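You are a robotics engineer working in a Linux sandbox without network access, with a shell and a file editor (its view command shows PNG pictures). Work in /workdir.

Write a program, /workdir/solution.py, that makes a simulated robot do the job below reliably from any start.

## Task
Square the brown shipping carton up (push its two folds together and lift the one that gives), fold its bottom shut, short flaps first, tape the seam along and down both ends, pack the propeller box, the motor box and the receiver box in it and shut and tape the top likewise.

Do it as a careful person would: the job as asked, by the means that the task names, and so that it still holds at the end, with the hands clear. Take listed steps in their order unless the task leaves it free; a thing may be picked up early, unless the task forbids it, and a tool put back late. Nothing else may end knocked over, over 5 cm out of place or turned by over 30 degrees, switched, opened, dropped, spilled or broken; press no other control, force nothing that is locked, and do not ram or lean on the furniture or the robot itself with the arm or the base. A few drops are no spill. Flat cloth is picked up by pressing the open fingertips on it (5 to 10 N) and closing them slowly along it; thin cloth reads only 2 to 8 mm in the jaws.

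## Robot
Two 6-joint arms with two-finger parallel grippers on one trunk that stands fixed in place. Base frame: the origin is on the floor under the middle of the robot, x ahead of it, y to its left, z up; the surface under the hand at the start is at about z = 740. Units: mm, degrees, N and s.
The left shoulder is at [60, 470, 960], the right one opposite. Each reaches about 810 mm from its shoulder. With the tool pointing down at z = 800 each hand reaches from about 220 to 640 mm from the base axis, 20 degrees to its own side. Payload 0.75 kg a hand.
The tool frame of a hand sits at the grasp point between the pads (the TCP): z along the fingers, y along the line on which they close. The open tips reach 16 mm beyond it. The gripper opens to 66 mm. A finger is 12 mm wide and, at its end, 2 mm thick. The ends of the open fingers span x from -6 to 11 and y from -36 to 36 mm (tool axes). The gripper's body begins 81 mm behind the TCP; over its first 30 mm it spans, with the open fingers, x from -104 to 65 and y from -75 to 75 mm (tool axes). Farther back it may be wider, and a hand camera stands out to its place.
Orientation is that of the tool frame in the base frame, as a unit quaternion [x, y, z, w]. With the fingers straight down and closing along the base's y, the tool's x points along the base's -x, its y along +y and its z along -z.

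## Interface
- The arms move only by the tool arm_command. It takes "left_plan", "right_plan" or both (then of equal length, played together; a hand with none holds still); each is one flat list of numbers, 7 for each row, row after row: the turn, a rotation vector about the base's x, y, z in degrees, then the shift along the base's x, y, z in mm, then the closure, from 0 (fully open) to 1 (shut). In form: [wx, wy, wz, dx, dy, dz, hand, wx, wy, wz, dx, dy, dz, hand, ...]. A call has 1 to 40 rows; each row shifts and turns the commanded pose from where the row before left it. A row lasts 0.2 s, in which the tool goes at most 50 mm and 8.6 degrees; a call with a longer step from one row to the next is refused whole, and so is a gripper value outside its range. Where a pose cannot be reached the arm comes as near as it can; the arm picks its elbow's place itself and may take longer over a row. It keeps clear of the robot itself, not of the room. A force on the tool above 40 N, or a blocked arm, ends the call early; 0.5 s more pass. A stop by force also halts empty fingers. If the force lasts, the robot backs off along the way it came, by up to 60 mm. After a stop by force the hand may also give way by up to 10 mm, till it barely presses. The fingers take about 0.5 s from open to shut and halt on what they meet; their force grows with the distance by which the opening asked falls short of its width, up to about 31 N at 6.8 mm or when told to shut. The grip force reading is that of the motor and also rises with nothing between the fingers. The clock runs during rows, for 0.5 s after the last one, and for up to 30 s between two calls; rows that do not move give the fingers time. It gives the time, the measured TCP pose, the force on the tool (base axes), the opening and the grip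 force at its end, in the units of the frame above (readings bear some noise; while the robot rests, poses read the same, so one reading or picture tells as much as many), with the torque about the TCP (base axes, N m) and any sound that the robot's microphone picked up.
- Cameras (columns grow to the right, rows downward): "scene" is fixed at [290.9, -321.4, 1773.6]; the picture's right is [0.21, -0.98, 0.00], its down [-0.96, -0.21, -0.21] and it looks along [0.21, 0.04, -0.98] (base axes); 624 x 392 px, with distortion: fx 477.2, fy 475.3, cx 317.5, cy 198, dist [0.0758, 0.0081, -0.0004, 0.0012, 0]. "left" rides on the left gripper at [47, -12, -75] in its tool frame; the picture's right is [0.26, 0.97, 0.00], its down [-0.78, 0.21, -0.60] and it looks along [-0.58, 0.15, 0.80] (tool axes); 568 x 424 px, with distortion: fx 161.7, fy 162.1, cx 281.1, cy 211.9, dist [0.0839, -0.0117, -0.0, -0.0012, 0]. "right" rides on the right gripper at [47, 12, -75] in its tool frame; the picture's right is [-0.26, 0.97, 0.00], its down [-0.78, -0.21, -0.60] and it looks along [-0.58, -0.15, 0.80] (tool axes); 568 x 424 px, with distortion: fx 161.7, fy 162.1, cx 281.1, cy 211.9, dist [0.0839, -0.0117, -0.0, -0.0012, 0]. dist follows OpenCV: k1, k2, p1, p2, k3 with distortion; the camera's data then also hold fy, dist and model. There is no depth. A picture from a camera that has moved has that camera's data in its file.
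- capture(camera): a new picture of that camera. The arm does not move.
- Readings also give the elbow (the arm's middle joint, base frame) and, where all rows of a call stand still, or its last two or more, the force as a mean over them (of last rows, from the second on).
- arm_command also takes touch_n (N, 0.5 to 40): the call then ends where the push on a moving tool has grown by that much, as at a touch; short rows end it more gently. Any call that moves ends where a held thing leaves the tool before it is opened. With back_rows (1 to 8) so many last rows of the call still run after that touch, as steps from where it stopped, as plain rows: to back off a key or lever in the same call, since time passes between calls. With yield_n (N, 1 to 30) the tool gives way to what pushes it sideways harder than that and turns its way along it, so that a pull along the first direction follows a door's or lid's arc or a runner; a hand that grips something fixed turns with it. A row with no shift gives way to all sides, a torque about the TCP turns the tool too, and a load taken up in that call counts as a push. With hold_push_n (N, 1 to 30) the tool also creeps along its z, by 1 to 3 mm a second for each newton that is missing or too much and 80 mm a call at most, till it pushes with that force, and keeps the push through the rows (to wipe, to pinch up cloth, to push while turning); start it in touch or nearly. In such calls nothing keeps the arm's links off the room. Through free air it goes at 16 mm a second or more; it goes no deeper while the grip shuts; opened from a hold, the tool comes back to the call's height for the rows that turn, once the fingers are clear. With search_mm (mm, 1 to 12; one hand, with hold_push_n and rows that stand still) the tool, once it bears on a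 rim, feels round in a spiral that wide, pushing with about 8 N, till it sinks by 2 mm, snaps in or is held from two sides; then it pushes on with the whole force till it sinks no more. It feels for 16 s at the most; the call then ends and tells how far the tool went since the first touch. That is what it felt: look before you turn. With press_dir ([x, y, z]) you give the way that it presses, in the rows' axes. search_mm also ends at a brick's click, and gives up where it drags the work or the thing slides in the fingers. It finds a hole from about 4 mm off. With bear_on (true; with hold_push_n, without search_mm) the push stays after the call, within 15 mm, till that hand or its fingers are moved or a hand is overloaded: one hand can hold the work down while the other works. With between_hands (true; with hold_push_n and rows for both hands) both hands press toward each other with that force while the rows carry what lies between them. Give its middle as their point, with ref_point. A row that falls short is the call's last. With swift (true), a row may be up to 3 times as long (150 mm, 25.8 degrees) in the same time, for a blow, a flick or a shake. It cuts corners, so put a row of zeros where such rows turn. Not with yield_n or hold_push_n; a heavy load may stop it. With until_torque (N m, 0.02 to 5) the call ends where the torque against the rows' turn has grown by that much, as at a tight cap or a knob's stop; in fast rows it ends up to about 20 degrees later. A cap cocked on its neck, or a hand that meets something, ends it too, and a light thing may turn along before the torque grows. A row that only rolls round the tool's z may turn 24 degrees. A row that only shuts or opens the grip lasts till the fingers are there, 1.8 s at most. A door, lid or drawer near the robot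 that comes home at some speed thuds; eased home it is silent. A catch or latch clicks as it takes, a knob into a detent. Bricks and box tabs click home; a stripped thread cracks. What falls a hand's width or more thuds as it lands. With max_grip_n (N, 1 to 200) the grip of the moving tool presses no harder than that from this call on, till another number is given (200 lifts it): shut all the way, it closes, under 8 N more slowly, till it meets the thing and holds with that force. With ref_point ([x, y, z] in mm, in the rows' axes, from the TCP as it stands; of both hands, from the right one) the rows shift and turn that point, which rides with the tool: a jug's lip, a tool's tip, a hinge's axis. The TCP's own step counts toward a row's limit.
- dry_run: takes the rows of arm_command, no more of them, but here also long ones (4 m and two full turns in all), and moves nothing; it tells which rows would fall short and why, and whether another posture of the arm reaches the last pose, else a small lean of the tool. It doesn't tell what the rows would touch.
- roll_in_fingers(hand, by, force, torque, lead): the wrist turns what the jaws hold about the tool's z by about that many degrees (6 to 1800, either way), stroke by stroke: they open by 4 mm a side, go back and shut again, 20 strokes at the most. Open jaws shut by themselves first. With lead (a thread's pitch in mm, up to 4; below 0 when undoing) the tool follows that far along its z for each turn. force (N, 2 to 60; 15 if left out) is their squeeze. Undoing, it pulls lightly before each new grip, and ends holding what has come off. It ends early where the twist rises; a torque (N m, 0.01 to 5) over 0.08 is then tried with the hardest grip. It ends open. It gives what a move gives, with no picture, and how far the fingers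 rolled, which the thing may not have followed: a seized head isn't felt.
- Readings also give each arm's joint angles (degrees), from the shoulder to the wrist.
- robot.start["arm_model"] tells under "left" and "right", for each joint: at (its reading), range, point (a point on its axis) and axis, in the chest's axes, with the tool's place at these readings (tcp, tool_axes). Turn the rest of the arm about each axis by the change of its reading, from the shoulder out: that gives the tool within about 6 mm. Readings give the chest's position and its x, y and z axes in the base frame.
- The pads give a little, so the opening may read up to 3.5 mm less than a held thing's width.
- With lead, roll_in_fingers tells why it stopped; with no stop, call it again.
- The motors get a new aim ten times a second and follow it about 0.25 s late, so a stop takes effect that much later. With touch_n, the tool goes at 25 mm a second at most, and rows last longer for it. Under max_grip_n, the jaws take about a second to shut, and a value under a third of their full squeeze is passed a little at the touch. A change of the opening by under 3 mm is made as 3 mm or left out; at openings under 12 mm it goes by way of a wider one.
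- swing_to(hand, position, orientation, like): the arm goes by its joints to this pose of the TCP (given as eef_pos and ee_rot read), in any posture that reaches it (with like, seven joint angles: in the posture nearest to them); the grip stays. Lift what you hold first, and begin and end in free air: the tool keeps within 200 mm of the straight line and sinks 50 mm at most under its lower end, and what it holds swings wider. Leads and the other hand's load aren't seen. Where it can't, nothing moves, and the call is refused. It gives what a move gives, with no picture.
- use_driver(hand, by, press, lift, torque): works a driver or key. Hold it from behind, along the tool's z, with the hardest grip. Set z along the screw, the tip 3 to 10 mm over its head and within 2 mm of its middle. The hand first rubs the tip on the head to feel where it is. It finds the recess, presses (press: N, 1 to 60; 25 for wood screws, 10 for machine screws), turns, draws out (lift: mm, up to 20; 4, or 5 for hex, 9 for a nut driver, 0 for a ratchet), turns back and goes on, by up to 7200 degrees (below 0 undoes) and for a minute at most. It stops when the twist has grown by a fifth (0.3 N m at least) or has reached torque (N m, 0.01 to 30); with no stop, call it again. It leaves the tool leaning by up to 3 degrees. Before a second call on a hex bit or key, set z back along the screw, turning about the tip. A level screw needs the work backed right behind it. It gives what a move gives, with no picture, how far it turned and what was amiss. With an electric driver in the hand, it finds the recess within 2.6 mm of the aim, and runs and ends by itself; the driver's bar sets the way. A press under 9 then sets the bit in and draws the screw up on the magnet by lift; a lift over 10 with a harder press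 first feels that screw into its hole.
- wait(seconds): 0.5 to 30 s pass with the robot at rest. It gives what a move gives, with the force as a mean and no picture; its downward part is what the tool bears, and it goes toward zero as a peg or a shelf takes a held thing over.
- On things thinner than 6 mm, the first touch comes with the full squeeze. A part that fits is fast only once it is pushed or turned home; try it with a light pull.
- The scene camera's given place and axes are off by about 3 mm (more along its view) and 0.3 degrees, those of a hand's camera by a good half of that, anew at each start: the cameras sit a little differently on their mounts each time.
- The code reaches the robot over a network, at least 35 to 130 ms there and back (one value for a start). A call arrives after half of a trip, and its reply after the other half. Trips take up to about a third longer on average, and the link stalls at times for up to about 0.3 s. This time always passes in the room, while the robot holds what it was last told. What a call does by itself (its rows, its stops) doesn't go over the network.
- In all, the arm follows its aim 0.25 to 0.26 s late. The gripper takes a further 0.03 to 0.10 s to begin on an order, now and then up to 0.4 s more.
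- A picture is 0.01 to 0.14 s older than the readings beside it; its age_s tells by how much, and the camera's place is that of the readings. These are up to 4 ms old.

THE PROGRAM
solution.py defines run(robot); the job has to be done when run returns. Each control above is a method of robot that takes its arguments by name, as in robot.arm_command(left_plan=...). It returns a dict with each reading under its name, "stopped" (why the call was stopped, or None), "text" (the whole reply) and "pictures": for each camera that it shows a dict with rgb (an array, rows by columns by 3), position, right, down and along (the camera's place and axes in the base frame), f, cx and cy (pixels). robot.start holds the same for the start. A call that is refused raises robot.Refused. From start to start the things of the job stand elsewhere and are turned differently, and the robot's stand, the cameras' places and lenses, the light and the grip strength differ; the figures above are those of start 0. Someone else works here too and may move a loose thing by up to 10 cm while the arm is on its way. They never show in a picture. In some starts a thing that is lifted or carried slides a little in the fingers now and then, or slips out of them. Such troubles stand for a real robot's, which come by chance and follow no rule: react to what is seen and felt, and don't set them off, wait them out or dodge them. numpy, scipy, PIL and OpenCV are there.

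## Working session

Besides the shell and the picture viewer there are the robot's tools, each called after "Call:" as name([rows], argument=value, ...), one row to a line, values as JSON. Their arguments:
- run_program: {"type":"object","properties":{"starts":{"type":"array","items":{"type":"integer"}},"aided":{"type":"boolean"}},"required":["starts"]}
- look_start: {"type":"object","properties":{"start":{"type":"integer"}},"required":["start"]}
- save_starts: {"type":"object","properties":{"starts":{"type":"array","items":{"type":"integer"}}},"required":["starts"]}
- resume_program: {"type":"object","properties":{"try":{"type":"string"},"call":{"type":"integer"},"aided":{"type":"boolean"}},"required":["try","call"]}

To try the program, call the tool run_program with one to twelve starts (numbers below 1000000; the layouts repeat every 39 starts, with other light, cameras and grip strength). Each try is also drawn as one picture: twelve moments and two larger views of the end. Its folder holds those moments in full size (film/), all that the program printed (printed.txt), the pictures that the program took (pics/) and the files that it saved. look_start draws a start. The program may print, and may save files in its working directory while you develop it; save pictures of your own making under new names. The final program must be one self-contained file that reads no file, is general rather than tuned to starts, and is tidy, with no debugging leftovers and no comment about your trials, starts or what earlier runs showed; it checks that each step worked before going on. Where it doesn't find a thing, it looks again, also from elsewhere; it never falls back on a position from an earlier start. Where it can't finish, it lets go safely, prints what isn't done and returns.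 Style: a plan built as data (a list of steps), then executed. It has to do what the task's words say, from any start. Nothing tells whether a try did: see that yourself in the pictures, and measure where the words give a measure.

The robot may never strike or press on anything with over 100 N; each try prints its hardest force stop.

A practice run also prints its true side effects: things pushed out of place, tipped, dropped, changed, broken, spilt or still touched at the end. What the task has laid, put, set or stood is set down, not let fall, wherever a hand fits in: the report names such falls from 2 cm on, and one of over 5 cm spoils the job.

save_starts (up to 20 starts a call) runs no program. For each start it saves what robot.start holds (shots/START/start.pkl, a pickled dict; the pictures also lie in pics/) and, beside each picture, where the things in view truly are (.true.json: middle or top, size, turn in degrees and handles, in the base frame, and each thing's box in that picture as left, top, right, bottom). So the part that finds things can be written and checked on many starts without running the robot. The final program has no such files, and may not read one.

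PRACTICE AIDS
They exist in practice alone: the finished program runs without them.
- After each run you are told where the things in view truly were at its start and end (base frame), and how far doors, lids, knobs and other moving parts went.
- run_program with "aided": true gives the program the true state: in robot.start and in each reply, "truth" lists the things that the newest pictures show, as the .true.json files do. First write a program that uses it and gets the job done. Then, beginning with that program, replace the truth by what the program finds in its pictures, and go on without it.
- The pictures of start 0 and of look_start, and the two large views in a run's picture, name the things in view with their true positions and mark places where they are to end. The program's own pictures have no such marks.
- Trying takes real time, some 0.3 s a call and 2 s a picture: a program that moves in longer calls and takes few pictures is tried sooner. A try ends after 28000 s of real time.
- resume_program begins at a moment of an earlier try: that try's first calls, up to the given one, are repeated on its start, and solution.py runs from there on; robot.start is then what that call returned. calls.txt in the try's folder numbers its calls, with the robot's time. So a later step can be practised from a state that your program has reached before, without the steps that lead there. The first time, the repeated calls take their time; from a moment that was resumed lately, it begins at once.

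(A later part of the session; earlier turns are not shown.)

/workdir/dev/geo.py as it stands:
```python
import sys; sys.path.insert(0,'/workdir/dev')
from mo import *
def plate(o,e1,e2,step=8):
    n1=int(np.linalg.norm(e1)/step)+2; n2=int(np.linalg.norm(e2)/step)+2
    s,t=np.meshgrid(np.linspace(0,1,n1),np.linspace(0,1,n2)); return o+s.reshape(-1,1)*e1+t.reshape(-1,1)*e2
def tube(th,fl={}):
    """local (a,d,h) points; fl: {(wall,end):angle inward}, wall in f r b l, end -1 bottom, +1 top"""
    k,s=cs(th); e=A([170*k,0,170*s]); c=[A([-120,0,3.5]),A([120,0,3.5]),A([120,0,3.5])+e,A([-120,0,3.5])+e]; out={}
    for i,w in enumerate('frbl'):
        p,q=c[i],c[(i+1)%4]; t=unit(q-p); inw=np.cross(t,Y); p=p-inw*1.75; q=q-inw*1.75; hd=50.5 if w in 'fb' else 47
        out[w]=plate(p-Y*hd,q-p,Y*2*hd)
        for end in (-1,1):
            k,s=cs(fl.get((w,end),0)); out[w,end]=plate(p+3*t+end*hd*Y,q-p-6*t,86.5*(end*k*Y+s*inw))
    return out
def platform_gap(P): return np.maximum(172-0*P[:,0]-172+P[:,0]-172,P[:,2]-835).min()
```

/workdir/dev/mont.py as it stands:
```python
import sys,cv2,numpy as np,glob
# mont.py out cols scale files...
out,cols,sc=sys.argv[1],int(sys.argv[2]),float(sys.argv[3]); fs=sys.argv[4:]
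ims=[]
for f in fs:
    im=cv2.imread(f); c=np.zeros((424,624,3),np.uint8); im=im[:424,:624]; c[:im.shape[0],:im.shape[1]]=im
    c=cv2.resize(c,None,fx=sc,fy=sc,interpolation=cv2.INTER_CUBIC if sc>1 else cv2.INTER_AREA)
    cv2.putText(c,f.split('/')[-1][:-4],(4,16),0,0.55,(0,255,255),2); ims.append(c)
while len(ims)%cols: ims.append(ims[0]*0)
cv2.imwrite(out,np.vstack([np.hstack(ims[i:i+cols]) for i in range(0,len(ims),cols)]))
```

```bash
cd /workdir; cat dev/eye.py; cat /tmp/g.py; cat /tmp/v.py; cat dev/L dev/V
```

```text
from collections import namedtuple
from core import *

LONG, SHORT, FLAP, BOARD = 240.0, 170.0, 86.5, 3.5
HINGE_LONG, HINGE_SHORT = 50.5, 47.0

# ---------------------------------------------------------------- pictures


class View:
    """A picture with its camera. axes: columns right, down, along."""

    def __init__(self, picture):
        self.rgb = A(picture["rgb"], np.float32)
        self.place = A(picture["position"], float)
        self.axes = Rotation.from_matrix(np.column_stack([picture[k] for k in ("right", "down", "along")])).as_matrix()
        self.lens = A([[picture["f"], 0, picture["cx"]], [0, picture["fy"], picture["cy"]], [0, 0, 1]])
        self.dist = A(picture["dist"], float)
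        tint = np.log(cv2.blur(self.rgb, (3, 3)) + 8)
        tint -= tint.mean(2, keepdims=True)
        plain = tint[(self.rgb.min(2) > 70) & (self.rgb.max(2) < 245) & (np.ptp(tint, axis=2) < 0.3)]
        if len(plain) > 500:
            self.rgb /= np.exp(np.median(plain, 0))

    def pixels(self, points, error=np.zeros(6)):
        """Where points show, the camera being off by error (shift, then turn)."""
        local = (points - self.place - error[:3]) @ turn(error[3:]) @ self.axes
        x, y = local[:, :2].T / np.maximum(local[:, 2], 1e-3)
        k1, k2, p1, p2, _ = self.dist
        r2 = np.minimum(x * x + y * y, 5.0)
        k = 1 + k1 * r2 + k2 * r2 * r2
        bent = np.column_stack([x * k + 2 * p1 * x * y + p2 * (r2 + 2 * x * x), y * k + p1 * (r2 + 2 * y * y) + 2 * p2 * x * y])
        return bent * self.lens[[0, 1], [0, 1]] + self.lens[:2, 2]

    def within(self, pixels, margin=0):
        return ((pixels >= margin) & (pixels <= A(self.rgb.shape[1::-1]) - 1 - margin)).all(-1)

    def sample(self, pixels, image=None):
        flat = pixels.reshape(len(pixels), -1, 2).astype(np.float32)
        values = cv2.remap(self.rgb if image is None else image, flat, None, cv2.INTER_LINEAR, borderMode=cv2.BORDER_REPLICATE)
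        return values.reshape(*pixels.shape[:-1], -1)

    def shift(self, error):
        self.place, self.axes = self.place + error[:3], turn(error[3:]) @ self.axes

    def plan(self, z):
        """The picture as a map of the plane at this height, on the points of MAP."""
        pixels = self.pixels(np.dstack([MAP, np.full(MAP.shape[:2], z)]).reshape(-1, 3)).reshape(MAP.shape)
        return self.sample(pixels) * self.within(pixels)[..., None]


CELL = 4
MAP = np.dstack(np.meshgrid(np.arange(80, 840, CELL), np.arange(-860, 560, CELL), indexing="ij")).astype(float)


def best_rectangle(score, length, width, yaws):
    """Middle, yaw and worth of the rectangle that holds the most of a map's score and has the least round it."""
    reach = int(math.hypot(length, width) / 2 / CELL) + 4
    grid = CELL * np.dstack(np.mgrid[-reach:reach + 1, -reach:reach + 1])
    best = None, None, -1
    for yaw in yaws:
        beyond = (abs(grid @ turn(Z * yaw)[:2, :2]) - [length / 2, width / 2]).max(2)
        inside, border = beyond < 0, (beyond > 2) & (beyond < 14)
        worth = cv2.filter2D(score.astype(np.float32), -1, inside / inside.sum() - 0.5 * border / border.sum(),
                             borderType=cv2.BORDER_CONSTANT)
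        if worth.max() > best[2]:
            best = MAP.reshape(-1, 2)[worth.argmax()], yaw, worth.max()
    return best


def warmth(rgb):
    return (rgb[..., 0] - rgb[..., 2]) / (rgb[..., 0] + rgb[..., 2] + 40)


def brown(rgb):
    """1 for card, 0 for what is grey."""
    return np.clip(warmth(rgb) / 0.2, 0, 1.2)


def dark(rgb):
    return np.clip((120 - rgb.mean(-1)) / 60, 0, 1)


# A solid is an array of four rows: a corner and the three edges that leave it.

def entry(solids, origin, rays):
    """How far along each ray the first solid is met, in ray lengths."""
    inverses = np.linalg.inv(solids[:, 1:])
    start = np.einsum("si,sij->sj", origin - solids[:, 0], inverses)
    with np.errstate(divide="ignore", invalid="ignore"):
        pace = 1 / np.einsum("ri,sij->rsj", rays, inverses)
        low, high = -start * pace, (1 - start) * pace
    near, far = np.minimum(low, high).max(2), np.maximum(low, high).min(2)
    return np.where((near < far) & (far > 0), near, np.inf).min(1)


def rim(solids, spacing):
    """Samples along the long edges of solids: which solid, the weights of its rows, and the edge's row."""
    samples = []
    for s, solid in enumerate(solids):
        for row in (1, 2, 3):
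            count = round(norm(solid[row]) / spacing)
            for corner in ((0, 0), (0, 1), (1, 0), (1, 1)):
                samples += [(s, row, 1, *np.insert(A(corner, float), row - 1, (i + 0.5) / count)) for i in range(count)]
    samples = A(samples)
    return samples[:, 0].astype(int), samples[:, 2:], samples[:, 1].astype(int)


def seek(view, error, points, along, outward, colour, window):
    """Look across an edge, at each of its points, for where the colour ends: which were found, their pixels and normals."""
    pixels = view.pixels(points, error)
    tangent = view.pixels(points + along, error) - pixels
    tangent /= norm(tangent, axis=1, keepdims=True)
    normal = tangent[:, ::-1] * [1, -1]
    normal *= np.sign(((view.pixels(points + outward, error) - pixels) * normal).sum(1, keepdims=True))
    offsets = np.arange(-window - 3, window + 3.5, 0.5)
    across = pixels[:, None] + offsets[:, None] * normal[:, None]
    rgb = view.sample(across[:, :, None] + A([-3, -1, 1, 3])[:, None] * tangent[:, None, None]).mean(2)
    fit = colour(rgb)
    drop = (fit[:, 1:-11] + fit[:, 3:-9] - fit[:, 9:-3] - fit[:, 11:-1]) / 2
    best = (drop * (1 - 0.4 * (offsets[6:-6] / window) ** 2)).argmax(1)
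    n = np.arange(len(points))
    near = rgb[n[:, None], best[:, None] + np.arange(13)]
    inner, outer = near[:, 1], near[:, 11]
    step = inner - outer
    share = ((near[:, 2:11] - outer[:, None]) * step[:, None]).sum(2) / ((step ** 2).sum(1)[:, None] + 1)
    offset = offsets[best + 6] + (np.clip(share, 0, 1).sum(1) - 4.5) / 2
    good = (drop[n, best] > 0.4) & (outer.mean(1) > 0.3 * inner.mean(1))
    return good, (pixels + offset[:, None] * normal)[good], normal[good]


def outline(view, error, solids, samples, colour, window, hiding=None):
    """Find the solids' outline in a picture: the samples found, their pixels and normals, and how many were sought."""
    index, weights, row = samples
    points = np.einsum("ni,nij->nj", weights, solids[index])
    along = solids[index, row] / norm(solids[index, row], axis=1, keepdims=True)
    origin = view.place + error[:3]
    rays = points - origin
    side = np.cross(rays, along)
    side *= 0.6 / np.maximum(norm(side, axis=1, keepdims=True), 1e-6)
    plus, minus = (np.isfinite(entry(solids, origin, rays + sign * side)) for sign in (1, -1))
    side[plus] *= -1
    pixels = view.pixels(points, error)
    ahead = rays @ view.axes[:, 2] > 0.4 * norm(rays, axis=1)
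    keep = (plus != minus) & ahead & view.within(pixels, 4)
    keep &= ~np.isfinite(entry(solids, origin, rays + side * norm(rays, axis=1, keepdims=True) * 5 / view.lens[0, 0]))
    if hiding is not None:
        keep &= entry(hiding, origin, rays) > 1
    keep = np.flatnonzero(keep)
    if not len(keep):
        return keep, np.zeros((0, 2)), np.zeros((0, 2)), 0
    good, seen, normal = seek(view, error, points[keep], along[keep], side[keep], colour, window)
    return keep[good], seen, normal, len(keep)


Fit = namedtuple("Fit", "values share errors edges")


def match(shape, guess, spread, views, colour=brown, windows=(14, 10, 6, 4, 3, 2), spacing=9, hiding=None):
    """Fit shape(values) to its outline in views, each given as (view, how far its camera may be off in mm and degrees).

    Returns the values, the cameras' errors and the share of the outline that fits."""
    count = len(guess)
    prior = np.r_[guess, np.zeros(6 * len(views))]
    sigma = np.r_[spread, np.repeat([doubt for _, *doubt in views], 3)] + 1e-6
    state, samples = prior.copy(), rim(shape(prior[:count]), spacing)
    for window in windows:
        errors, solids = state[count:].reshape(-1, 6), shape(state[:count])
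        found = [outline(view, error, solids, samples, colour, window, hiding) for (view, *_), error in zip(views, errors)]

        def misses(x):
            solids = shape(x[:count])
            return np.concatenate([
                ((view.pixels(np.einsum("ni,nij->nj", samples[1][k], solids[samples[0][k]]), error) - seen) * normal).sum(1)
                for (view, *_), error, (k, seen, normal, _) in zip(views, x[count:].reshape(-1, 6), found)])

        miss = misses(state)
        loose = np.flatnonzero(sigma > 1e-3)
        slopes = np.column_stack([(misses(state + 0.05 * np.eye(len(state))[i]) - miss) / 0.05 for i in loose])
        step = np.zeros(len(loose))
        for scale in np.geomspace(window, max(window / 6, 0.6), 6):
            weight = 1 / (1 + ((miss + slopes @ step) / scale) ** 2) ** 2 / (2 * max(scale, 1)) ** 2
            normal_matrix = (slopes.T * weight) @ slopes + np.diag(sigma[loose] ** -2)
            step = -np.linalg.solve(normal_matrix, slopes.T @ (weight * miss) + ((state - prior) / sigma ** 2)[loose])
        state[loose] += step
    miss = miss + slopes @ step
    match.doubt = np.zeros(len(state)); match.doubt[loose] = np.sqrt(np.diag(np.linalg.inv(normal_matrix))); match.found = found; match.miss = miss
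    edges = [(np.einsum("ni,nij->nj", samples[1][k], solids[samples[0][k]]), seen, normal) for k, seen, normal, _ in found]
    return Fit(state[:count], (abs(miss) < 1.2).sum() / max(40, sum(f[3] for f in found)), state[count:].reshape(-1, 6), edges)


# ---------------------------------------------------------------- the carton

def carton_axes(yaw, rise=0):
    """Columns: along the front wall, bottom to top, front to back. rise lifts the bottom end."""
    u = heading(yaw)
    return turn(-rise * u) @ np.column_stack([u, np.cross(Z, u), Z])


def carton(origin, axes, angle, bottom=(0, 0, 0, 0), top=(0, 0, 0, 0)):
    """The twelve boards. origin is the middle of the front wall's outer face; flaps: front, right, back, left, folded inward."""
    k, s = cs(angle)
    corners = A([[-120, 0, 0], [120, 0, 0], [120 + SHORT * k, 0, SHORT * s], [-120 + SHORT * k, 0, SHORT * s]]) + BOARD * Z
    boards = []
    for i, (start, end) in enumerate(zip(corners, np.roll(corners, -1, 0))):
        along, half = unit(end - start), (HINGE_LONG, HINGE_SHORT)[i % 2]
        inward = np.cross(along, Y)
        boards.append([start - half * Y, end - start, 2 * half * Y, -BOARD * inward])
        for sign, fold in ((-1, bottom[i]), (1, top[i])):
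            k, s = cs(fold)
            boards.append([start + 3 * along + sign * half * Y, end - start - 6 * along,
                           FLAP * (sign * k * Y + s * inward), BOARD * (sign * s * Y - k * inward)])
    boards = A(boards) @ axes.T
    boards[:, 0] += origin
    return boards


def blank(values):
    x, y, yaw = values
    return carton(A([x, y, TABLE]), carton_axes(yaw), 2)


def standing(values, shut_below=False):
    """The carton on end: its middle, yaw and wall angle, then the folds of the four flaps that point up."""
    x, y, yaw, angle, *flaps = values
    axes = carton_axes(yaw, 90)
    k, s = cs(angle)
    middle = A([x, y, TABLE + HINGE_LONG + (0 if shut_below else FLAP)])
    origin = middle - axes @ [SHORT / 2 * k, 0, SHORT / 2 * s + BOARD / 2]
    return carton(origin, axes, angle, flaps, [90 * shut_below] * 4)


# ---------------------------------------------------------------- the cameras

# Edges of the open fingers as the right hand's camera sees them (tool axes): from, to, outward.
FINGER_EDGES = A([
    [[9.1, -36.8, 12.7], [13.8, -47.2, -10.7], X], [[-2.8, -33.4, 8.8], [-7.8, -33.3, -14.8], -X],
    [[9.9, 37.1, 9.9], [14.0, 46.8, -11.4], X], [[-2.0, 32.5, 5.2], [-4.6, 32.5, -23.1], -X],
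    [[5.1, -33.2, 15.7], [2.2, -33.2, 15.7], Z], [[6.4, 32.5, 15.7], [2.8, 32.5, 15.7], Z]])


def gaps(view, error, points, seen, normal):
    return ((view.pixels(points, error) - seen) * normal).sum(1)


def mount_error(hand, shots):
    """How far a hand's camera sits from its given place (tool axes), by where the fingers show."""
    start, end, outward = np.tile(FINGER_EDGES * [1, -1 if hand == "left" else 1, 1], (7, 1, 1)).swapaxes(0, 1)
    points = start + np.repeat(np.linspace(0, 1, 7), len(FINGER_EDGES))[:, None] * (end - start)
    shift = np.zeros(3)
    for window in (10, 5, 3):
        found = []
        for view, q in shots:
            p, R = forward(hand, q)
            good, *edge = seek(view, np.r_[R @ shift, 0, 0, 0], p + points @ R.T, (end - start) @ R.T / 20, outward @ R.T, dark, window)
            found.append((view, R, p + points[good] @ R.T, *edge))
        shift = least_squares(
            lambda x: np.concatenate([gaps(view, np.r_[R @ x, 0, 0, 0], *edge) for view, R, *edge in found] + [x / 2]),
            shift, loss="soft_l1", f_scale=0.5).x
    return shift


def joint_errors(scene, shots, flat):
    """The errors of both arms' joint readings and of the scene camera that make all views of the flat carton agree."""
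    middle = A([*flat[:2], TABLE])
    found = [(None, scene, None, match(blank, flat, [0, 0, 0], [(scene, 1, 0.1)], windows=(3, 2)).edges[0])]
    for hand in HANDS:
        for view, q in shots[hand]:
            fit = match(blank, flat, [0, 0, 0], [(view, 15, 4)], windows=(30, 22, 14, 8, 5, 3, 2))
            print('   view', hand, q.round(), fit.errors[0], round(fit.share, 2), len(fit.edges[0][0]))
            if fit.share > 0.4:
                found.append((hand, view, q, fit.edges[0]))
    if min(sum(entry[0] == hand for entry in found) for hand in HANDS) < 3:
        raise Trouble("the hands' cameras do not make out the flat carton")
    spread = A([1.2, 0.6, 0.6, 2.5, 2.5, 2.5] * 2 + [3, 3, 4, 0.3, 0.3, 0.3] + [20, 20, 2])

    def misses(x):
        parts = [x / spread]
        for hand, view, q, (points, *edge) in found:
            error = x[12:18]
            if hand:
                (p0, R0), (p, R) = forward(hand, q), forward(hand, q + x[6 * HANDS.index(hand):][:6])
                error = np.r_[p + R @ R0.T @ (view.place - p0) - view.place, rotvec(R @ R0.T)]
            moved = middle + (points - middle) @ turn(Z * x[20]).T + [x[18], x[19], 0]
            miss = gaps(view, error, moved, *edge)
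            parts.append(np.arcsinh(2 * miss) / (8 if hand else 4))
        return np.concatenate(parts)

    result = least_squares(misses, np.zeros(len(spread)), max_nfev=40)
    print('   bundle', result.x, np.median(abs(np.sinh(result.fun[21:] * 8) / 2)), result.nfev)
    return {"left": result.x[:6], "right": result.x[6:12], "scene": result.x[12:18]}


class Eyes:
    def __init__(self, robot, body):
        self.robot, self.body, self.scene_error, self.mounts = robot, body, np.zeros(6), {}
        for hand in HANDS:
            view, arm = View(robot.start["pictures"][hand]), body[hand]
            self.mounts[hand] = arm.R.T @ (view.place - arm.p), arm.R.T @ view.axes

    def look(self, camera="scene"):
        view = View(self.robot.capture(camera=camera)["pictures"][camera])
        if camera == "scene":
            view.shift(self.scene_error)
        else:
            arm, (place, axes) = self.body[camera], self.mounts[camera]
            view.place, view.axes = arm.p + arm.R @ place, arm.R @ axes
        return view

    def calibrate(self, scene, shots, flat):
        for hand in HANDS:
            shift = mount_error(hand, shots[hand]); print('   mount', hand, shift)
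            self.mounts[hand] = self.mounts[hand][0] + shift, self.mounts[hand][1]
            for view, q in shots[hand]:
                view.place = view.place + forward(hand, q)[1] @ shift
        errors = joint_errors(scene, shots, flat)
        self.scene_error = self.scene_error + errors["scene"]
        for hand in HANDS:
            self.body[hand].correct(errors[hand])


def find_blank(view):
    """x, y and yaw of the flat carton's front wall, or None."""
    tone = warmth(view.plan(TABLE + 10))
    middle, yaw, worth = best_rectangle((tone > 0.1) & (tone < 0.42), LONG + SHORT, 274, range(-138, -41, 3))
    fit = match(blank, [*(middle - SHORT / 2 * heading(yaw)[:2]), yaw], [15, 15, 4], [(view, 0, 0)], windows=(10, 6, 4, 3, 2))
    find_blank.info = worth, fit.share
    return fit.values if worth > 0.35 and fit.share > 0.35 else None
import sys; sys.path.insert(0,'/workdir/dev')
from rig import *; from job import *
Job.see_blank=lambda s:A([431,35,-88.])
def sc(s,g,*a,**k): s.carton=A(g,float); return s.carton
Job.see_carton=sc
def away(j): j.body.go(**AWAY,by_joints=True)
def put(j,*v): j.carton=A(v,float)
play(Fake(31),Job,[away]+[eval(a) if '(' in a else a for a in sys.argv[1:]])
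import sys; sys.path.insert(0,'/workdir/dev')
from rig import *; from job import *
import json,glob
def load(run,name,state=None):
    f=glob.glob(f'/workdir/runs/{run}*/pics/{name}*.png')[0]; d=json.load(open(f[:-4]+'.json')); d['rgb']=cv2.imread(f)[:,:,::-1]
    v=View(d)
    if state: v.shift(pickle.load(open(glob.glob(f'/workdir/runs/{run}*/{state}.pkl')[0],'rb')).eyes.scene_error)
    return v
if __name__=='__main__':
    v=load('039','121',103); rng=np.random.default_rng(0)
    for i in range(8):
        g=A([350,-60,-119,40,0,0,-23,0.])+rng.normal(size=8)*[12,12,5,7,2,2,4,2]*(i>0); t=time.time()
        f=match(standing,g,[20,20,8,10,4,4,8,4],[(v,0,0)],windows=(20,14,10,6,4,3,2)); print(g[:4],f.values,round(f.share,2),match.doubt[:8],round(time.time()-t,2))
    cv2.imwrite('v/a.png',draw(v,standing(f.values),found=match.found[0]))
    u=heading(-117); h=np.cross(Z,u); print((A([319,17,0])+[363,-150,0])/2)
#!/bin/bash
# print the newest log
d=$(ls -d /workdir/runs/* | tail -1); echo $d; cut -c1-${W:-170} $d/log.txt | ${@:-cat}; tail -5 $d/printed.txt
#!/usr/bin/env python3
# V cols scale idx... [run=NNN]: montage of the newest run's pictures by order (negative from the end) -> v/a.png
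import sys,glob,subprocess
a=sys.argv[1:]; run=sorted(glob.glob('/workdir/runs/*'))[-1]
if a[-1].startswith('run='): run=glob.glob('/workdir/runs/'+a.pop()[4:]+'*')[0]
fs=[f for f in sorted(glob.glob(run+'/pics/*.png')) if '/000_' not in f]
print(' '.join(f'{i}:{f.split("/")[-1][:-4]}' for i,f in enumerate(fs)) if len(a)<3 else '')
if len(a)>2: subprocess.run(['python3','/workdir/dev/mont.py','/workdir/v/a.png',a[0],a[1]]+[fs[int(i)] for i in a[2:]])
```

```bash
cd /workdir; cat dev/mo.py | head -120; cat dev/plan.py
```

```text
import sys; sys.path.insert(0,'/workdir/dev')
from lib import *
DB=A([.12,.58,.47,.22,.25,.18]); SAG=A([0,.7,.5,0,0,0])
LIM=A([[-175,175],[-104,70],[2,178],[-175,175],[-105,126],[-175,175.]])
def wrap(a): return (a+180)%360-180
def ikn(h,p,R,near):
    qs=[ik(h,A(p,float),R,f) for f in (False,True)]
    if qs[0] is None: return None
    return min(qs,key=lambda q:abs(wrap(q-near)[3:]).sum())
class Arm:
    def __init__(s,h,r):
        s.h=h; s.read(r); s.bias=SAG.copy(); s.side=np.zeros(6); s.cmd=fk(h,s.q-SAG); s.goal=(s.p,s.R); s.qg=s.q.copy(); s.grip=0.
    def read(s,r):
        h=s.h; s.p=A(r[h+'_eef_pos'],float); s.R=Rot.from_quat(r[h+'_ee_rot']).as_matrix()
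        j=A(r[h+'_joint angles'])[[0,1,3,4,5,6]]*([-1,1,1,-1,1,-1] if h=='left' else 1)
        q=ikn(h,s.p,s.R,j); s.q=j if q is None else q
        s.w=r[h+'_width']; s.F=A(r[h+'_wrist_force']); s.T=A(r[h+'_ft_torque']); s.g=r[h+'_finger_force']
    def row(s,p,R):
        q=ikn(s.h,p,R,s.qg)
        if q is None or (q<LIM[:,0]).any() or (q>LIM[:,1]).any() or abs(q-s.qg).max()>60: raise ValueError(f'{s.h} cannot reach {p} {q} from {s.qg}')
        s.side=np.clip(s.side+wrap(q-s.qg)/.08,-1,1); s.qg=q; s.goal=(p,R)
        c=fk(s.h,q-s.bias+DB*s.side); r=list(rotvec(c[1]@s.cmd[1].T))+list(c[0]-s.cmd[0])+[s.grip]; s.cmd=c
        return r
    def learn(s):
        e=wrap(s.q-s.qg); s.bias=s.bias+.5*e*(abs(s.side)>.9)
        if abs(s.q[4])<15: s.bias[[3,5]]=0
        s.goal=(s.p,s.R); s.qg=s.q.copy()
class Mo(Bot):
    def __init__(s,robot,state=None):
        s.robot=robot; s.r=robot.start; s.truth={}; s.note(s.r); s.a={h:Arm(h,s.r) for h in SH}; s.want={h:s.a[h].goal for h in SH}; s.n=0
        if state: s.a,s.want=pickle.load(open(state,'rb'))
    def save(s,name='state'): pickle.dump((s.a,s.want),open(f'{name}.pkl','wb'))
    def p(s,h): return s.want[h][0].copy()
    def R(s,h): return s.want[h][1].copy()
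    def err(s,h): return s.a[h].p-s.want[h][0]
    def show(s,tag='',hs=SH):
        out=f"[{s.r['time_s']:.1f}] {tag} {(s.r['stopped'] or '')[:70]} {[(k[:22],v) for k,v in s.r.items() if 'reach' in k or 'short' in k or 'sound' in k or 'heard' in k] or ''}"
        for h in hs:
            a=s.a[h]; out+=f"{'' if len(hs)==1 else chr(10)+'   '} {h[0]} p{a.p} e{s.err(h)} er{rotvec(a.R@s.want[h][1].T)} F{a.F} T{np.round(a.T*100).astype(int)} w{a.w} g{a.g}"
        print(out)
    def move(s,left=None,right=None,v=30.,w=6.5,hold=0,tag='',free='',**kw):
        plans={h:(p if isinstance(p,list) else [p]) for h,p in (('left',left),('right',right)) if p is not None}
        rows={h:[] for h in plans}
        for i in range(max(len(p) for p in plans.values())):
            seg={}; k=1
            for h,pl in plans.items():
                a=s.a[h]; wp=tuple(pl[min(i,len(pl)-1)])+(None,None); p0,R0=a.goal
                p=s.p(h) if wp[0] is None else A(wp[0],float); R=s.R(h) if wp[1] is None else wp[1]; s.want[h]=(p,R)
                if wp[2] is not None: a.grip=wp[2]
                rv=rotvec(R@R0.T); seg[h]=(p0,R0,p-p0,rv)
                k=max(k,math.ceil(np.linalg.norm(p-p0)/v-1e-6),math.ceil(np.linalg.norm(rv)/w-1e-6))
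            for h,(p0,R0,d,rv) in seg.items():
                for t in np.arange(1,k+1)/k: rows[h].append(s.a[h].row(p0+t*d,Rot.from_rotvec(np.radians(rv*t)).as_matrix()@R0))
        for h in plans: rows[h]+=[[0]*6+[s.a[h].grip]]*hold
        for i in range(0,len(rows[h]),40):
            s.r=s.robot.arm_command(**{h+'_plan':[float(x) for r in rows[h][i:i+40] for x in r] for h in plans},**kw); s.note(s.r)
            if s.r['stopped']: break
        for h in SH: s.a[h].read(s.r)
        if tag is not None or s.r['stopped']: s.show(tag,plans)
        for h in plans:
            a=s.a[h]
            if s.r['stopped']: a.cmd=a.goal=s.want[h]=(a.p,a.R); a.qg=a.q.copy(); a.side[:]=0
            elif h[0] in free: a.learn()
        return s.r
    def go(s,left=None,right=None,tol=2,n=3,tag='',**kw):
        hs=[h for h,p in (('left',left),('right',right)) if p is not None]
        s.move(left,right,free='lr',tag=None,**kw)
        for i in range(n):
            bad=[h for h in hs if np.linalg.norm(s.err(h))>tol]
            if not bad: break
            s.move(**{h:(None,) for h in bad},v=3,free='lr',tag=None)
        if tag is not None: s.show(f'{tag} ({i})',hs)
    def by(s,h,d,**kw): return s.move(**{h:(s.p(h)+d,)},**kw)
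    def grip(s,h,g,hold=3,**kw):
        a=s.a[h]; a.grip=g; s.r=s.robot.arm_command(**{h+'_plan':([0.]*6+[float(g)])*hold},**kw); s.note(s.r); a.read(s.r); s.show('grip',[h])
ROLLER=A([141.5,-50.5,0]); GRIP=A([-45,-17,0.])
def gunpose(roller,t,psi):
    k,s=cs(psi); gx=-(k*t+s*Z); gy=-s*t+k*Z; G=np.column_stack([gx,gy,np.cross(gx,gy)])
    return roller+G@(GRIP-ROLLER),G@DOWN
def line(h,wps,q=None,n=8):
    out=[]
    for (p0,R0),(p1,R1) in zip(wps,wps[1:]):
        rv=rotvec(R1@R0.T)
        for t in np.linspace(0,1,n+1):
            p=p0+t*(p1-p0); R=Rot.from_rotvec(np.radians(rv*t)).as_matrix()@R0
            q=ik(h,p,R) if q is None else ikn(h,p,R,q); out.append(q)
            if q is None: return out
    return out
def guntool(i):
    k,s=cs(i); return frame([k,0,-s],y=Y)
def gunpose(roller,t,psi,T=None,grip=GRIP):
    k,s=cs(psi); gx=-(k*t+s*Z); gy=-s*t+k*Z; G=np.column_stack([gx,gy,np.cross(gx,gy)])
    return roller+G@(grip-ROLLER),G@(guntool(57) if T is None else T)
def guntruth(g,guess):
    from scipy.optimize import least_squares
    c=A(g['centre']); hd=A(g['handles'][0])
    def f(x):
        G=Rot.from_rotvec(x).as_matrix()@guess
        return np.r_[c+G@[-93.5,-17,0]-hd,(math.degrees(math.acos(np.clip(G[2,2],-1,1)))-g['tilt'])*1.6,x*3]
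    G=Rot.from_rotvec(least_squares(f,np.zeros(3)+.01).x).as_matrix()@guess
    return c,G
def gunrep(b,T=None):
    g=b.truth.get('red tape gun')
    if not g: return
    a=b.a['right']; T=guntool(57) if T is None else T; c,G=guntruth(g,a.R@T.T)
    print('    roller',c+G@ROLLER,'axis',np.round(G[:,2]*100),'psi %.0f'%math.degrees(math.atan2(-G[2,0],G[2,1])),'tcp in gun',G.T@(a.p-c),'slip',rotvec(G.T@a.R@T.T))
import sys; sys.path.insert(0,'/workdir/dev')
from rig import *; from job import *
import functools
@functools.lru_cache(None)
def hp(h,w): return lib.handpts(h,w)
def dist(P,solids):
    E=solids[:,1:]; L=norm(E,axis=2); U=E/L[...,None]
    c=np.einsum('psj,sij->psi',P[:,None]-solids[None,:,0],U); d=np.maximum(-c,c-L)
    return np.where((d<0).all(2),d.max(2),norm(np.maximum(d,0),axis=2))
def body_pts(h,p,R,w=0,skip=-12):
    P=hp(h,int(w)); P=P[P[:,2]<skip]; return p+P@R.T
def arm_pts(h,p,R):
    q=inverse(h,p,R); upper=turn(Z*q[0])@turn(Y*q[1]); e=SHOULDER[h]+upper@UPPER_ARM; w=p-HAND*R[:,2]
    return np.linspace(e,w,10)
def clear(h,p,R,solids,w=0,skip=-12): return dist(body_pts(h,p,R,w,skip),solids).min()
def ori(az,lean,roll):
    """tips swung toward az by lean; roll = bearing of the camera side (tool x) before leaning"""
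    return turn(lean*np.cross(heading(az),Z))@tool(-Z,np.cross(-Z,heading(roll)))
```

Call:
resume_program(try="041_start31", call=108, aided=true)

```text
start 31: the program ran to its end; ended at 177 s after 28 calls; force stops 0; side effects: none; picture: runs/044_start31/film.png
truly, at the start (base frame, mm): brown shipping carton middle [416.0, -46.0, 742.0], turned -87.0 degrees; propeller box middle [431.0, 207.0, 757.0], turned -108.0 degrees; brown shipping carton inside top [371.0, -48.0, 828.0], turned -87.0 degrees; motor box middle [327.0, 258.0, 760.0], turned 94.0 degrees; receiver box middle [642.0, 177.0, 755.0], turned 137.0 degrees; brown shipping carton left bottom flap middle [324.0, -15.0, 749.0], turned to 0.0 degrees (shut 90.0, open 0.0); brown shipping carton front bottom flap middle [322.0, -50.0, 742.0], turned to 0.0 degrees (shut 90.0, open 0.0); brown shipping carton left wall middle [414.0, -11.0, 749.0], turned to 2.0 degrees (shut 90.0, open 0.0); brown shipping carton back bottom flap middle [330.0, -220.0, 752.0], turned to 0.0 degrees (shut 90.0, open 0.0); brown shipping carton left top flap middle [504.0, -6.0, 749.0], turned to 0.0 degrees (shut 90.0, open 0.0); brown shipping carton back wall middle [424.0, -215.0, 752.0], turned to 178.0 degrees (shut 90.0, open 0.0); brown shipping carton front top flap middle [510.0, -41.0, 742.0], turned to 0.0 degrees (shut 90.0, open 0.0); brown shipping carton back top flap middle [518.0, -211.0, 752.0], turned to 0.0 degrees (shut 90.0, open 0.0)
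truly, at the end (base frame, mm): brown shipping carton middle [287.0, 86.0, 876.0], turned -127.0 degrees; propeller box middle [430.0, 234.0, 757.0], turned -109.0 degrees; brown shipping carton inside top [356.0, 33.0, 921.0], turned -127.0 degrees; motor box middle [327.0, 258.0, 760.0], turned 94.0 degrees; receiver box middle [642.0, 177.0, 755.0], turned 137.0 degrees; brown shipping carton front bottom flap middle [286.0, 86.0, 970.0], turned to -1.4 degrees (shut 90.0, open 0.0); red tape gun middle [443.0, -466.0, 769.0], turned 22.0 degrees; brown shipping carton left bottom flap middle [403.0, 96.0, 939.0], turned to 68.0 degrees (shut 90.0, open 0.0); brown shipping carton left wall middle [428.0, 127.0, 876.0], turned to 87.7 degrees (shut 90.0, open 0.0); brown shipping carton right wall middle [280.0, -66.0, 876.0], turned to 87.7 degrees (shut 90.0, open 0.0); brown shipping carton right bottom flap middle [307.0, -33.0, 923.0], turned to 90.2 degrees (shut 90.0, open 0.0); brown shipping carton front top flap middle [288.0, 85.0, 783.0], turned to 0.7 degrees (shut 90.0, open 0.0); brown shipping carton left top flap middle [429.0, 128.0, 787.0], turned to -1.0 degrees (shut 90.0, open 0.0); brown shipping carton back bottom flap middle [435.0, -36.0, 966.0], turned to -24.7 degrees (shut 90.0, open 0.0); brown shipping carton right top flap middle [281.0, -66.0, 787.0], turned to 1.2 degrees (shut 90.0, open 0.0); brown shipping carton back wall middle [421.0, -25.0, 876.0], turned to 92.3 degrees (shut 90.0, open 0.0)
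truly, parts that move: brown shipping carton left bottom flap turns from 90 (shut) to 0 (open) degrees: 0 at the start, -1.3 to 132 on the way, 68 at the end; brown shipping carton front bottom flap turns from 90 (shut) to 0 (open) degrees: 0 at the start, -5 to 0 on the way, -1.4 at the end; brown shipping carton left wall turns from 90 (shut) to 0 (open) degrees: 2 at the start, 2 to 131.3 on the way, 87.7 at the end; brown shipping carton back bottom flap turns from 90 (shut) to 0 (open) degrees: 0 at the start, -24.7 to 0 on the way, -24.7 at the end; brown shipping carton left top flap turns from 90 (shut) to 0 (open) degrees: 0 at the start, -1 to 0 on the way, -1 at the end; brown shipping carton back wall turns from 90 (shut) to 0 (open) degrees: 178 at the start, 48.7 to 178 on the way, 92.3 at the end; brown shipping carton front top flap turns from 90 (shut) to 0 (open) degrees: 0 at the start, 0 to 0.8 on the way, 0.7 at the end; brown shipping carton back top flap turns from 90 (shut) to 0 (open) degrees: 0 at the start, 0 to 0.8 on the way, 0.2 at the end
```

```bash
cd /workdir; dev/L; dev/V 3 1
```

```text
/workdir/runs/044_start31
== push_folds (377, -67, -125, 82, 0, 0, -23, 0)
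   carton [ 376.9  -67.2 -125.3   81.5    0.5   -1.3  -24.2   -0.5] 0.85
[110 138s]  L p[379 149 881] e[0 0 -3] r[1 0 0] F[-5 3 3] w36 R p[372 -282 881] e[-2 1 -2] r[0 0 1] F[-6 0 3] w35
[111 139s]  L p[381 112 883] e[-2 0 -1] r[0 0 0] F[-5 4 3] w36 R p[369 -247 881] e[-2 0 -2] r[0 1 0] F[4 -1 -4] w35
[112 140s]  R p[370 -246 882] e[-1 0 -2] r[0 0 0] F[6 0 -7] w35
[113 146s]  L p[354 129 883] e[-1 -2 -1] r[0 0 0] F[6 -2 -7] w52 R p[348 -71 884] e[3 0 1] r[0 0 -1] F[-5 -7 3] w52
    truth [269.0, 45.0, 876.0] -142.0 90 BBF=-23 BW=49 LW=131 RW=131
[115 148s]  L p[362 203 883] e[1 -1 0] r[0 0 0] F[-6 2 4] w48 R p[339 -143 882] e[0 0 -2] r[0 0 0] F[8 3 -6] w48
[116 149s]  L p[359 239 882] e[0 0 -2] r[0 0 0] F[7 -2 -6] w48 R p[341 -177 883] e[-1 2 -1] r[0 0 0] F[8 3 -6] w48
    truth [281.0, 86.0, 876.0] -131.0 90 BBF=-23 BW=90 LW=90 RW=90
   carton [ 348.7   32.1 -130.8   90.1   -0.1   -1.4  -23.7   -0.3] 0.93
[119 154s]  L p[249 401 1044] e[-1 1 4] r[-1 -1 0] F[1 0 -4] w48 R p[247 -399 1041] e[-3 1 1] r[1 0 0] F[1 1 -6] w48
   saved 119
== fold_flaps True 132
[120 159s]  L p[446 136 1041] e[-1 -2 -6] r[0 0 0] F[-13 8 -6] w66 R p[254 -82 1043] e[-2 0 -4] r[-1 0 0] F[-4 -8 -3] w66
[121 160s]  L p[447 138 1001] e[0 -1 -6] r[1 1 0] F[16 -9 2] w66 R p[256 -82 1007] e[-1 0 0] r[0 0 0] F[0 1 3] w66
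[122 161s]  L p[447 138 1007] e[-1 -1 0] r[0 0 0] F[16 -9 2] w66
[123 163s]  L p[431 119 1009] e[5 6 0] r[0 0 1] F[17 -7 3] w66 R p[275 -57 1005] e[-4 -1 -4] r[0 1 0] F[-7 -11 -2] w66
    truth [287.0, 88.0, 876.0] -128.0 90 BBF=-23 LBF=12 RBF=14 BW=92 LW=88 RW=88
[125 164s]  L p[420 106 1001] e[5 6 -1] r[0 0 1] F[16 -6 4] w66 R p[286 -43 998] e[-5 1 -4] r[-1 1 0] F[-8 -12 -1] w66
    truth [289.0, 88.0, 876.0] -127.0 90 BBF=-23 LBF=27 RBF=28 BW=94 LW=86 RW=86
[127 165s]  L p[409 94 990] e[3 4 -1] r[0 0 1] F[14 -8 6] w66 R p[295 -32 988] e[-4 1 -3] r[0 0 1] F[-7 -9 1] w66
    truth [289.0, 88.0, 876.0] -126.0 90 BBF=-23 LBF=44 RBF=44 BW=94 LW=86 RW=86
[129 167s]  L p[397 79 958] e[2 1 8] r[-1 -1 1] F[4 -2 12] w66 R p[307 -18 951] e[-2 3 1] r[1 0 0] F[0 3 13] w66
    truth [289.0, 87.0, 876.0] -126.0 90 BBF=-25 fBF=-5 LBF=76 RBF=84 BW=93 LW=87 RW=87
[131 169s]  L p[406 92 906] e[0 1 -1] r[0 0 0] F[0 -2 6] w66 R p[300 -35 903] e[0 -2 -4] r[-1 0 1] F[6 9 2] w66
    truth [288.0, 87.0, 876.0] -127.0 90 BBF=-25 LBF=132 RBF=143 BW=93 LW=87 RW=87
[133 172s]  L p[395 79 1028] e[-1 0 3] r[0 0 0] F[-10 8 -3] w66 R p[309 -21 1019] e[0 0 -6] r[0 0 0] F[1 1 -6] w66
[134 176s]  L p[247 400 1046] e[-3 0 6] r[-1 -1 0] F[3 -1 3] w66 R p[250 -399 1043] e[0 1 3] r[1 0 0] F[4 3 3] w66
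    truth [287.0, 86.0, 876.0] -127.0 90 BBF=-25 LBF=68 RBF=90 BW=92 LW=88 RW=88
   carton [ 354.5   32.3 -127.2   87.5   -1.    96.4  -25.2   90. ] 0.85
   saved 136
== fold_flaps False 92
^^^^^^^^^^^^^^^^^
  File "/workdir/dev/core.py", line 250, in go
    if not self.move(free=True, **how):
           ~~~~~~~~~^^^^^^^^^^^^^^^^^^
  File "/workdir/dev/core.py", line 229, in move
    rows = self.rows({h: p if isinstance(p, list) else [p] for h, p in plans.items()}, speed, by_joints)
  File "/workdir/dev/core.py", line 214, in rows
    poses = [forward(hand, q) for q in np.linspace(q0, self[hand].solve(p, R, None), 9)]
                                                       ~~~~~~~~~~~~~~~~^^^^^^^^^^^^
  File "/workdir/dev/core.py", line 157, in solve
    raise Trouble(f"the {self.hand} hand cannot reach {p.round()}")
core.Trouble: the right hand cannot reach [ 466.  -51. 1035.]

0:136_scene 1:137_scene 2:143_scene 3:146_scene 4:147_scene 5:154_scene 6:156_scene 7:158_scene 8:160_scene 9:162_scene 10:165_scene 11:166_scene
```

View /workdir/runs/044_start31/film.png

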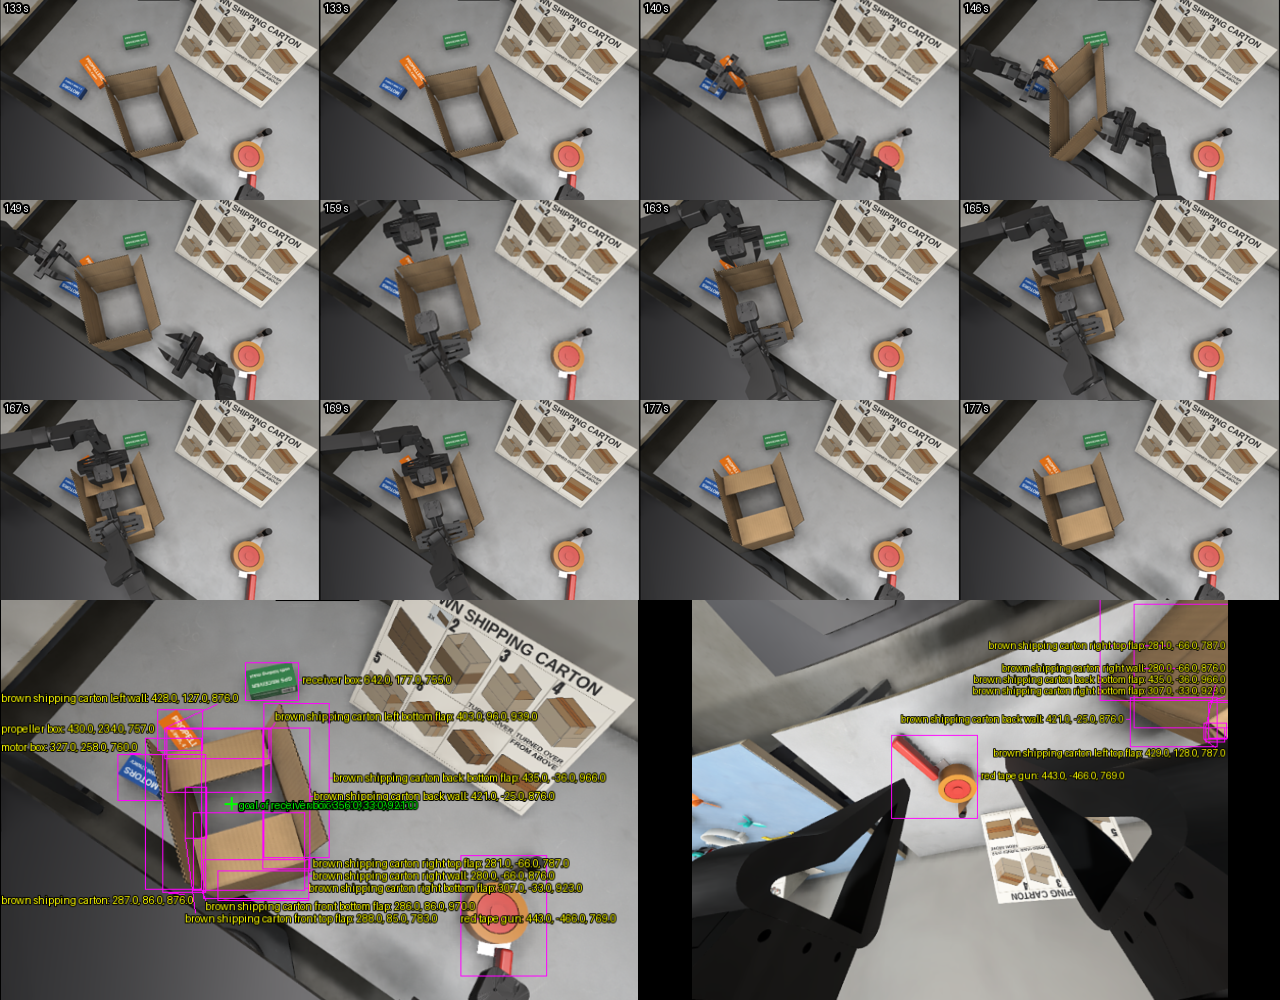

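```bash
cd /workdir; cat /tmp/k.py; ls v | head -40; ls runs/029*/pics | head -40; grep -n "def handpts" -A22 dev/lib.py
```

```text
import sys; sys.path.insert(0,'/workdir/dev')
from geo import *
gr=A([-54.5,-17,2])
GP=np.vstack([boxpts((-153,-24),(-29,-5),(-18,18)),[[37.5+55*cs(a)[0],7.5+55*cs(a)[1],z] for a in range(0,360,15) for z in (-29,25)],[[141.5-s*165,-50.5+s*22,-29] for s in np.linspace(0,1,12)]])
HP=handpts('right',22)
path=[(-135,-50,72),(-135,12,72),(-60,12,65),(0,12,60),(70,12,50),(135,12,35),(135,-50,30),(135,-50,55)]
for inc in (50,90):
  T=guntool(inc); print('inc',inc)
  for az in (-180,-165,-150,-135,-120,-105,-90):
    t=rz(az)@X
    for cx in (340,380,420):
      row=''
      for cy in range(100,-261,-40):
        why=set(); xmax=0
        for top in (931,844):
          for s,h,psi in path:
            ro=A([cx,cy,top+h])+s*t; p,R=gunpose(ro,t,psi,T,gr); q=ik('right',p,R)
            if q is None or q[1]>66 or q[2]<20: why.add('R'); continue
            if q[2]>170: why.add('N')
            if q[4]<18 or abs(q[3])>172: why.add('s')
            if q[4]>122: why.add('6')
            G=R@T.T; P=np.vstack([ro+(GP-ROLLER)@G.T,p+HP@R.T])
            if platform_gap(P)<5: why.add('P')
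            m=(P[:,1]<60)&(P[:,2]<1010); xmax=max([xmax,*(P[m,0]-(P[m,2]-740)*.5)])
        row+='%4s%4d'%(''.join(sorted(why)),xmax)
      print(az,cx,row)
a.png
b.png
m0.png
m1.png
m2.png
m3.png
m4.png
s0.png
s1.png
s14.png
s2.png
s21.png
s27.png
s29.png
s3.png
s31.png
s32.png
s4.png
s5.png
024_right.json
024_right.png
025_left.json
025_left.png
026_right.json
026_right.png
038_left.json
038_left.png
041_left.json
041_left.png
043_left.json
043_left.png
044_scene.json
044_scene.png
051_left.json
051_left.png
054_left.json
054_left.png
056_left.json
056_left.png
057_scene.json
057_scene.png
141:def handpts(h,w=0):
142-    P=[]; sg=-1 if h=='left' else 1
143-    for s in (1,-1):
144-        for z in np.linspace(16,-60,9):
145-            t=2+.45*(16-z); hw=6+.29*(16-z)
146-            P+=[[x,s*(w/2+y),z] for x in (-hw,0,hw) for y in (0,t)]
147-        P+=list(boxpts((-28,28),(s*w/2,s*(w/2+36)),(-60,-81)))
148-    P+=list(boxpts((-35,35),(-78,78),(-81,-105)))+list(boxpts((-104,-55),(-22,22),(-100,-145)))+list(boxpts((-60,-30),(-20,20),(-105,-140)))
149-    P+=list(boxpts((35,65),(sg*12-15,sg*12+15),(-65,-100)))+list(boxpts((-32,32),(-35,35),(-105,-215)))
150-    return A(P)
151-def world(h,p,R,w=0): return p+handpts(h,w)@R.T
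152-from scipy.spatial import cKDTree
153-def gap(a,b): return cKDTree(a).query(b)[0].min()
154-def qq(h,p,R):
155-    q=ik(h,A(p,float),R); return None if q is None else np.round(q).astype(int)
156-def fk(h,q,jac=False):
157-    R1=rz(q[0]); R2=R1@rot(Y,q[1]); e=SH[h]+R2@A([59.5,0,300]); R3=R2@rot(Y,q[2]); w=e+R3[:,2]*FORE
158-    R4=R3@rz(q[3]); R5=R4@rot(Y,q[4]); R=R5@rz(q[5]); p=w+HAND*R[:,2]
159-    if not jac: return p,R
160-    ax=[Z,R1[:,1],R1[:,1],R3[:,2],R4[:,1],R[:,2]]; o=[SH[h],SH[h],e,w,w,w]
161-    return p,R,A([np.r_[np.cross(a,p-b)/1000,a] for a,b in zip(ax,o)]).T
```

```bash
cd /workdir; python3 dev/mont.py v/a.png 3 0.9 runs/029*/pics/025_left.png runs/029*/pics/038_left.png runs/029*/pics/041_left.png runs/029*/pics/043_left.png runs/029*/pics/051_left.png runs/029*/pics/056_left.png; python3 - <<'E'
import cv2
im=cv2.imread('/workdir/shots/31/pics/000_scene.png') if __import__('os').path.exists('/workdir/shots/31/pics/000_scene.png') else None
print(None if im is None else im.shape)
E
ls shots/31 pics | head -20
```

```text
(392, 624, 3)
pics:

shots/31:
pics
start.pkl
```

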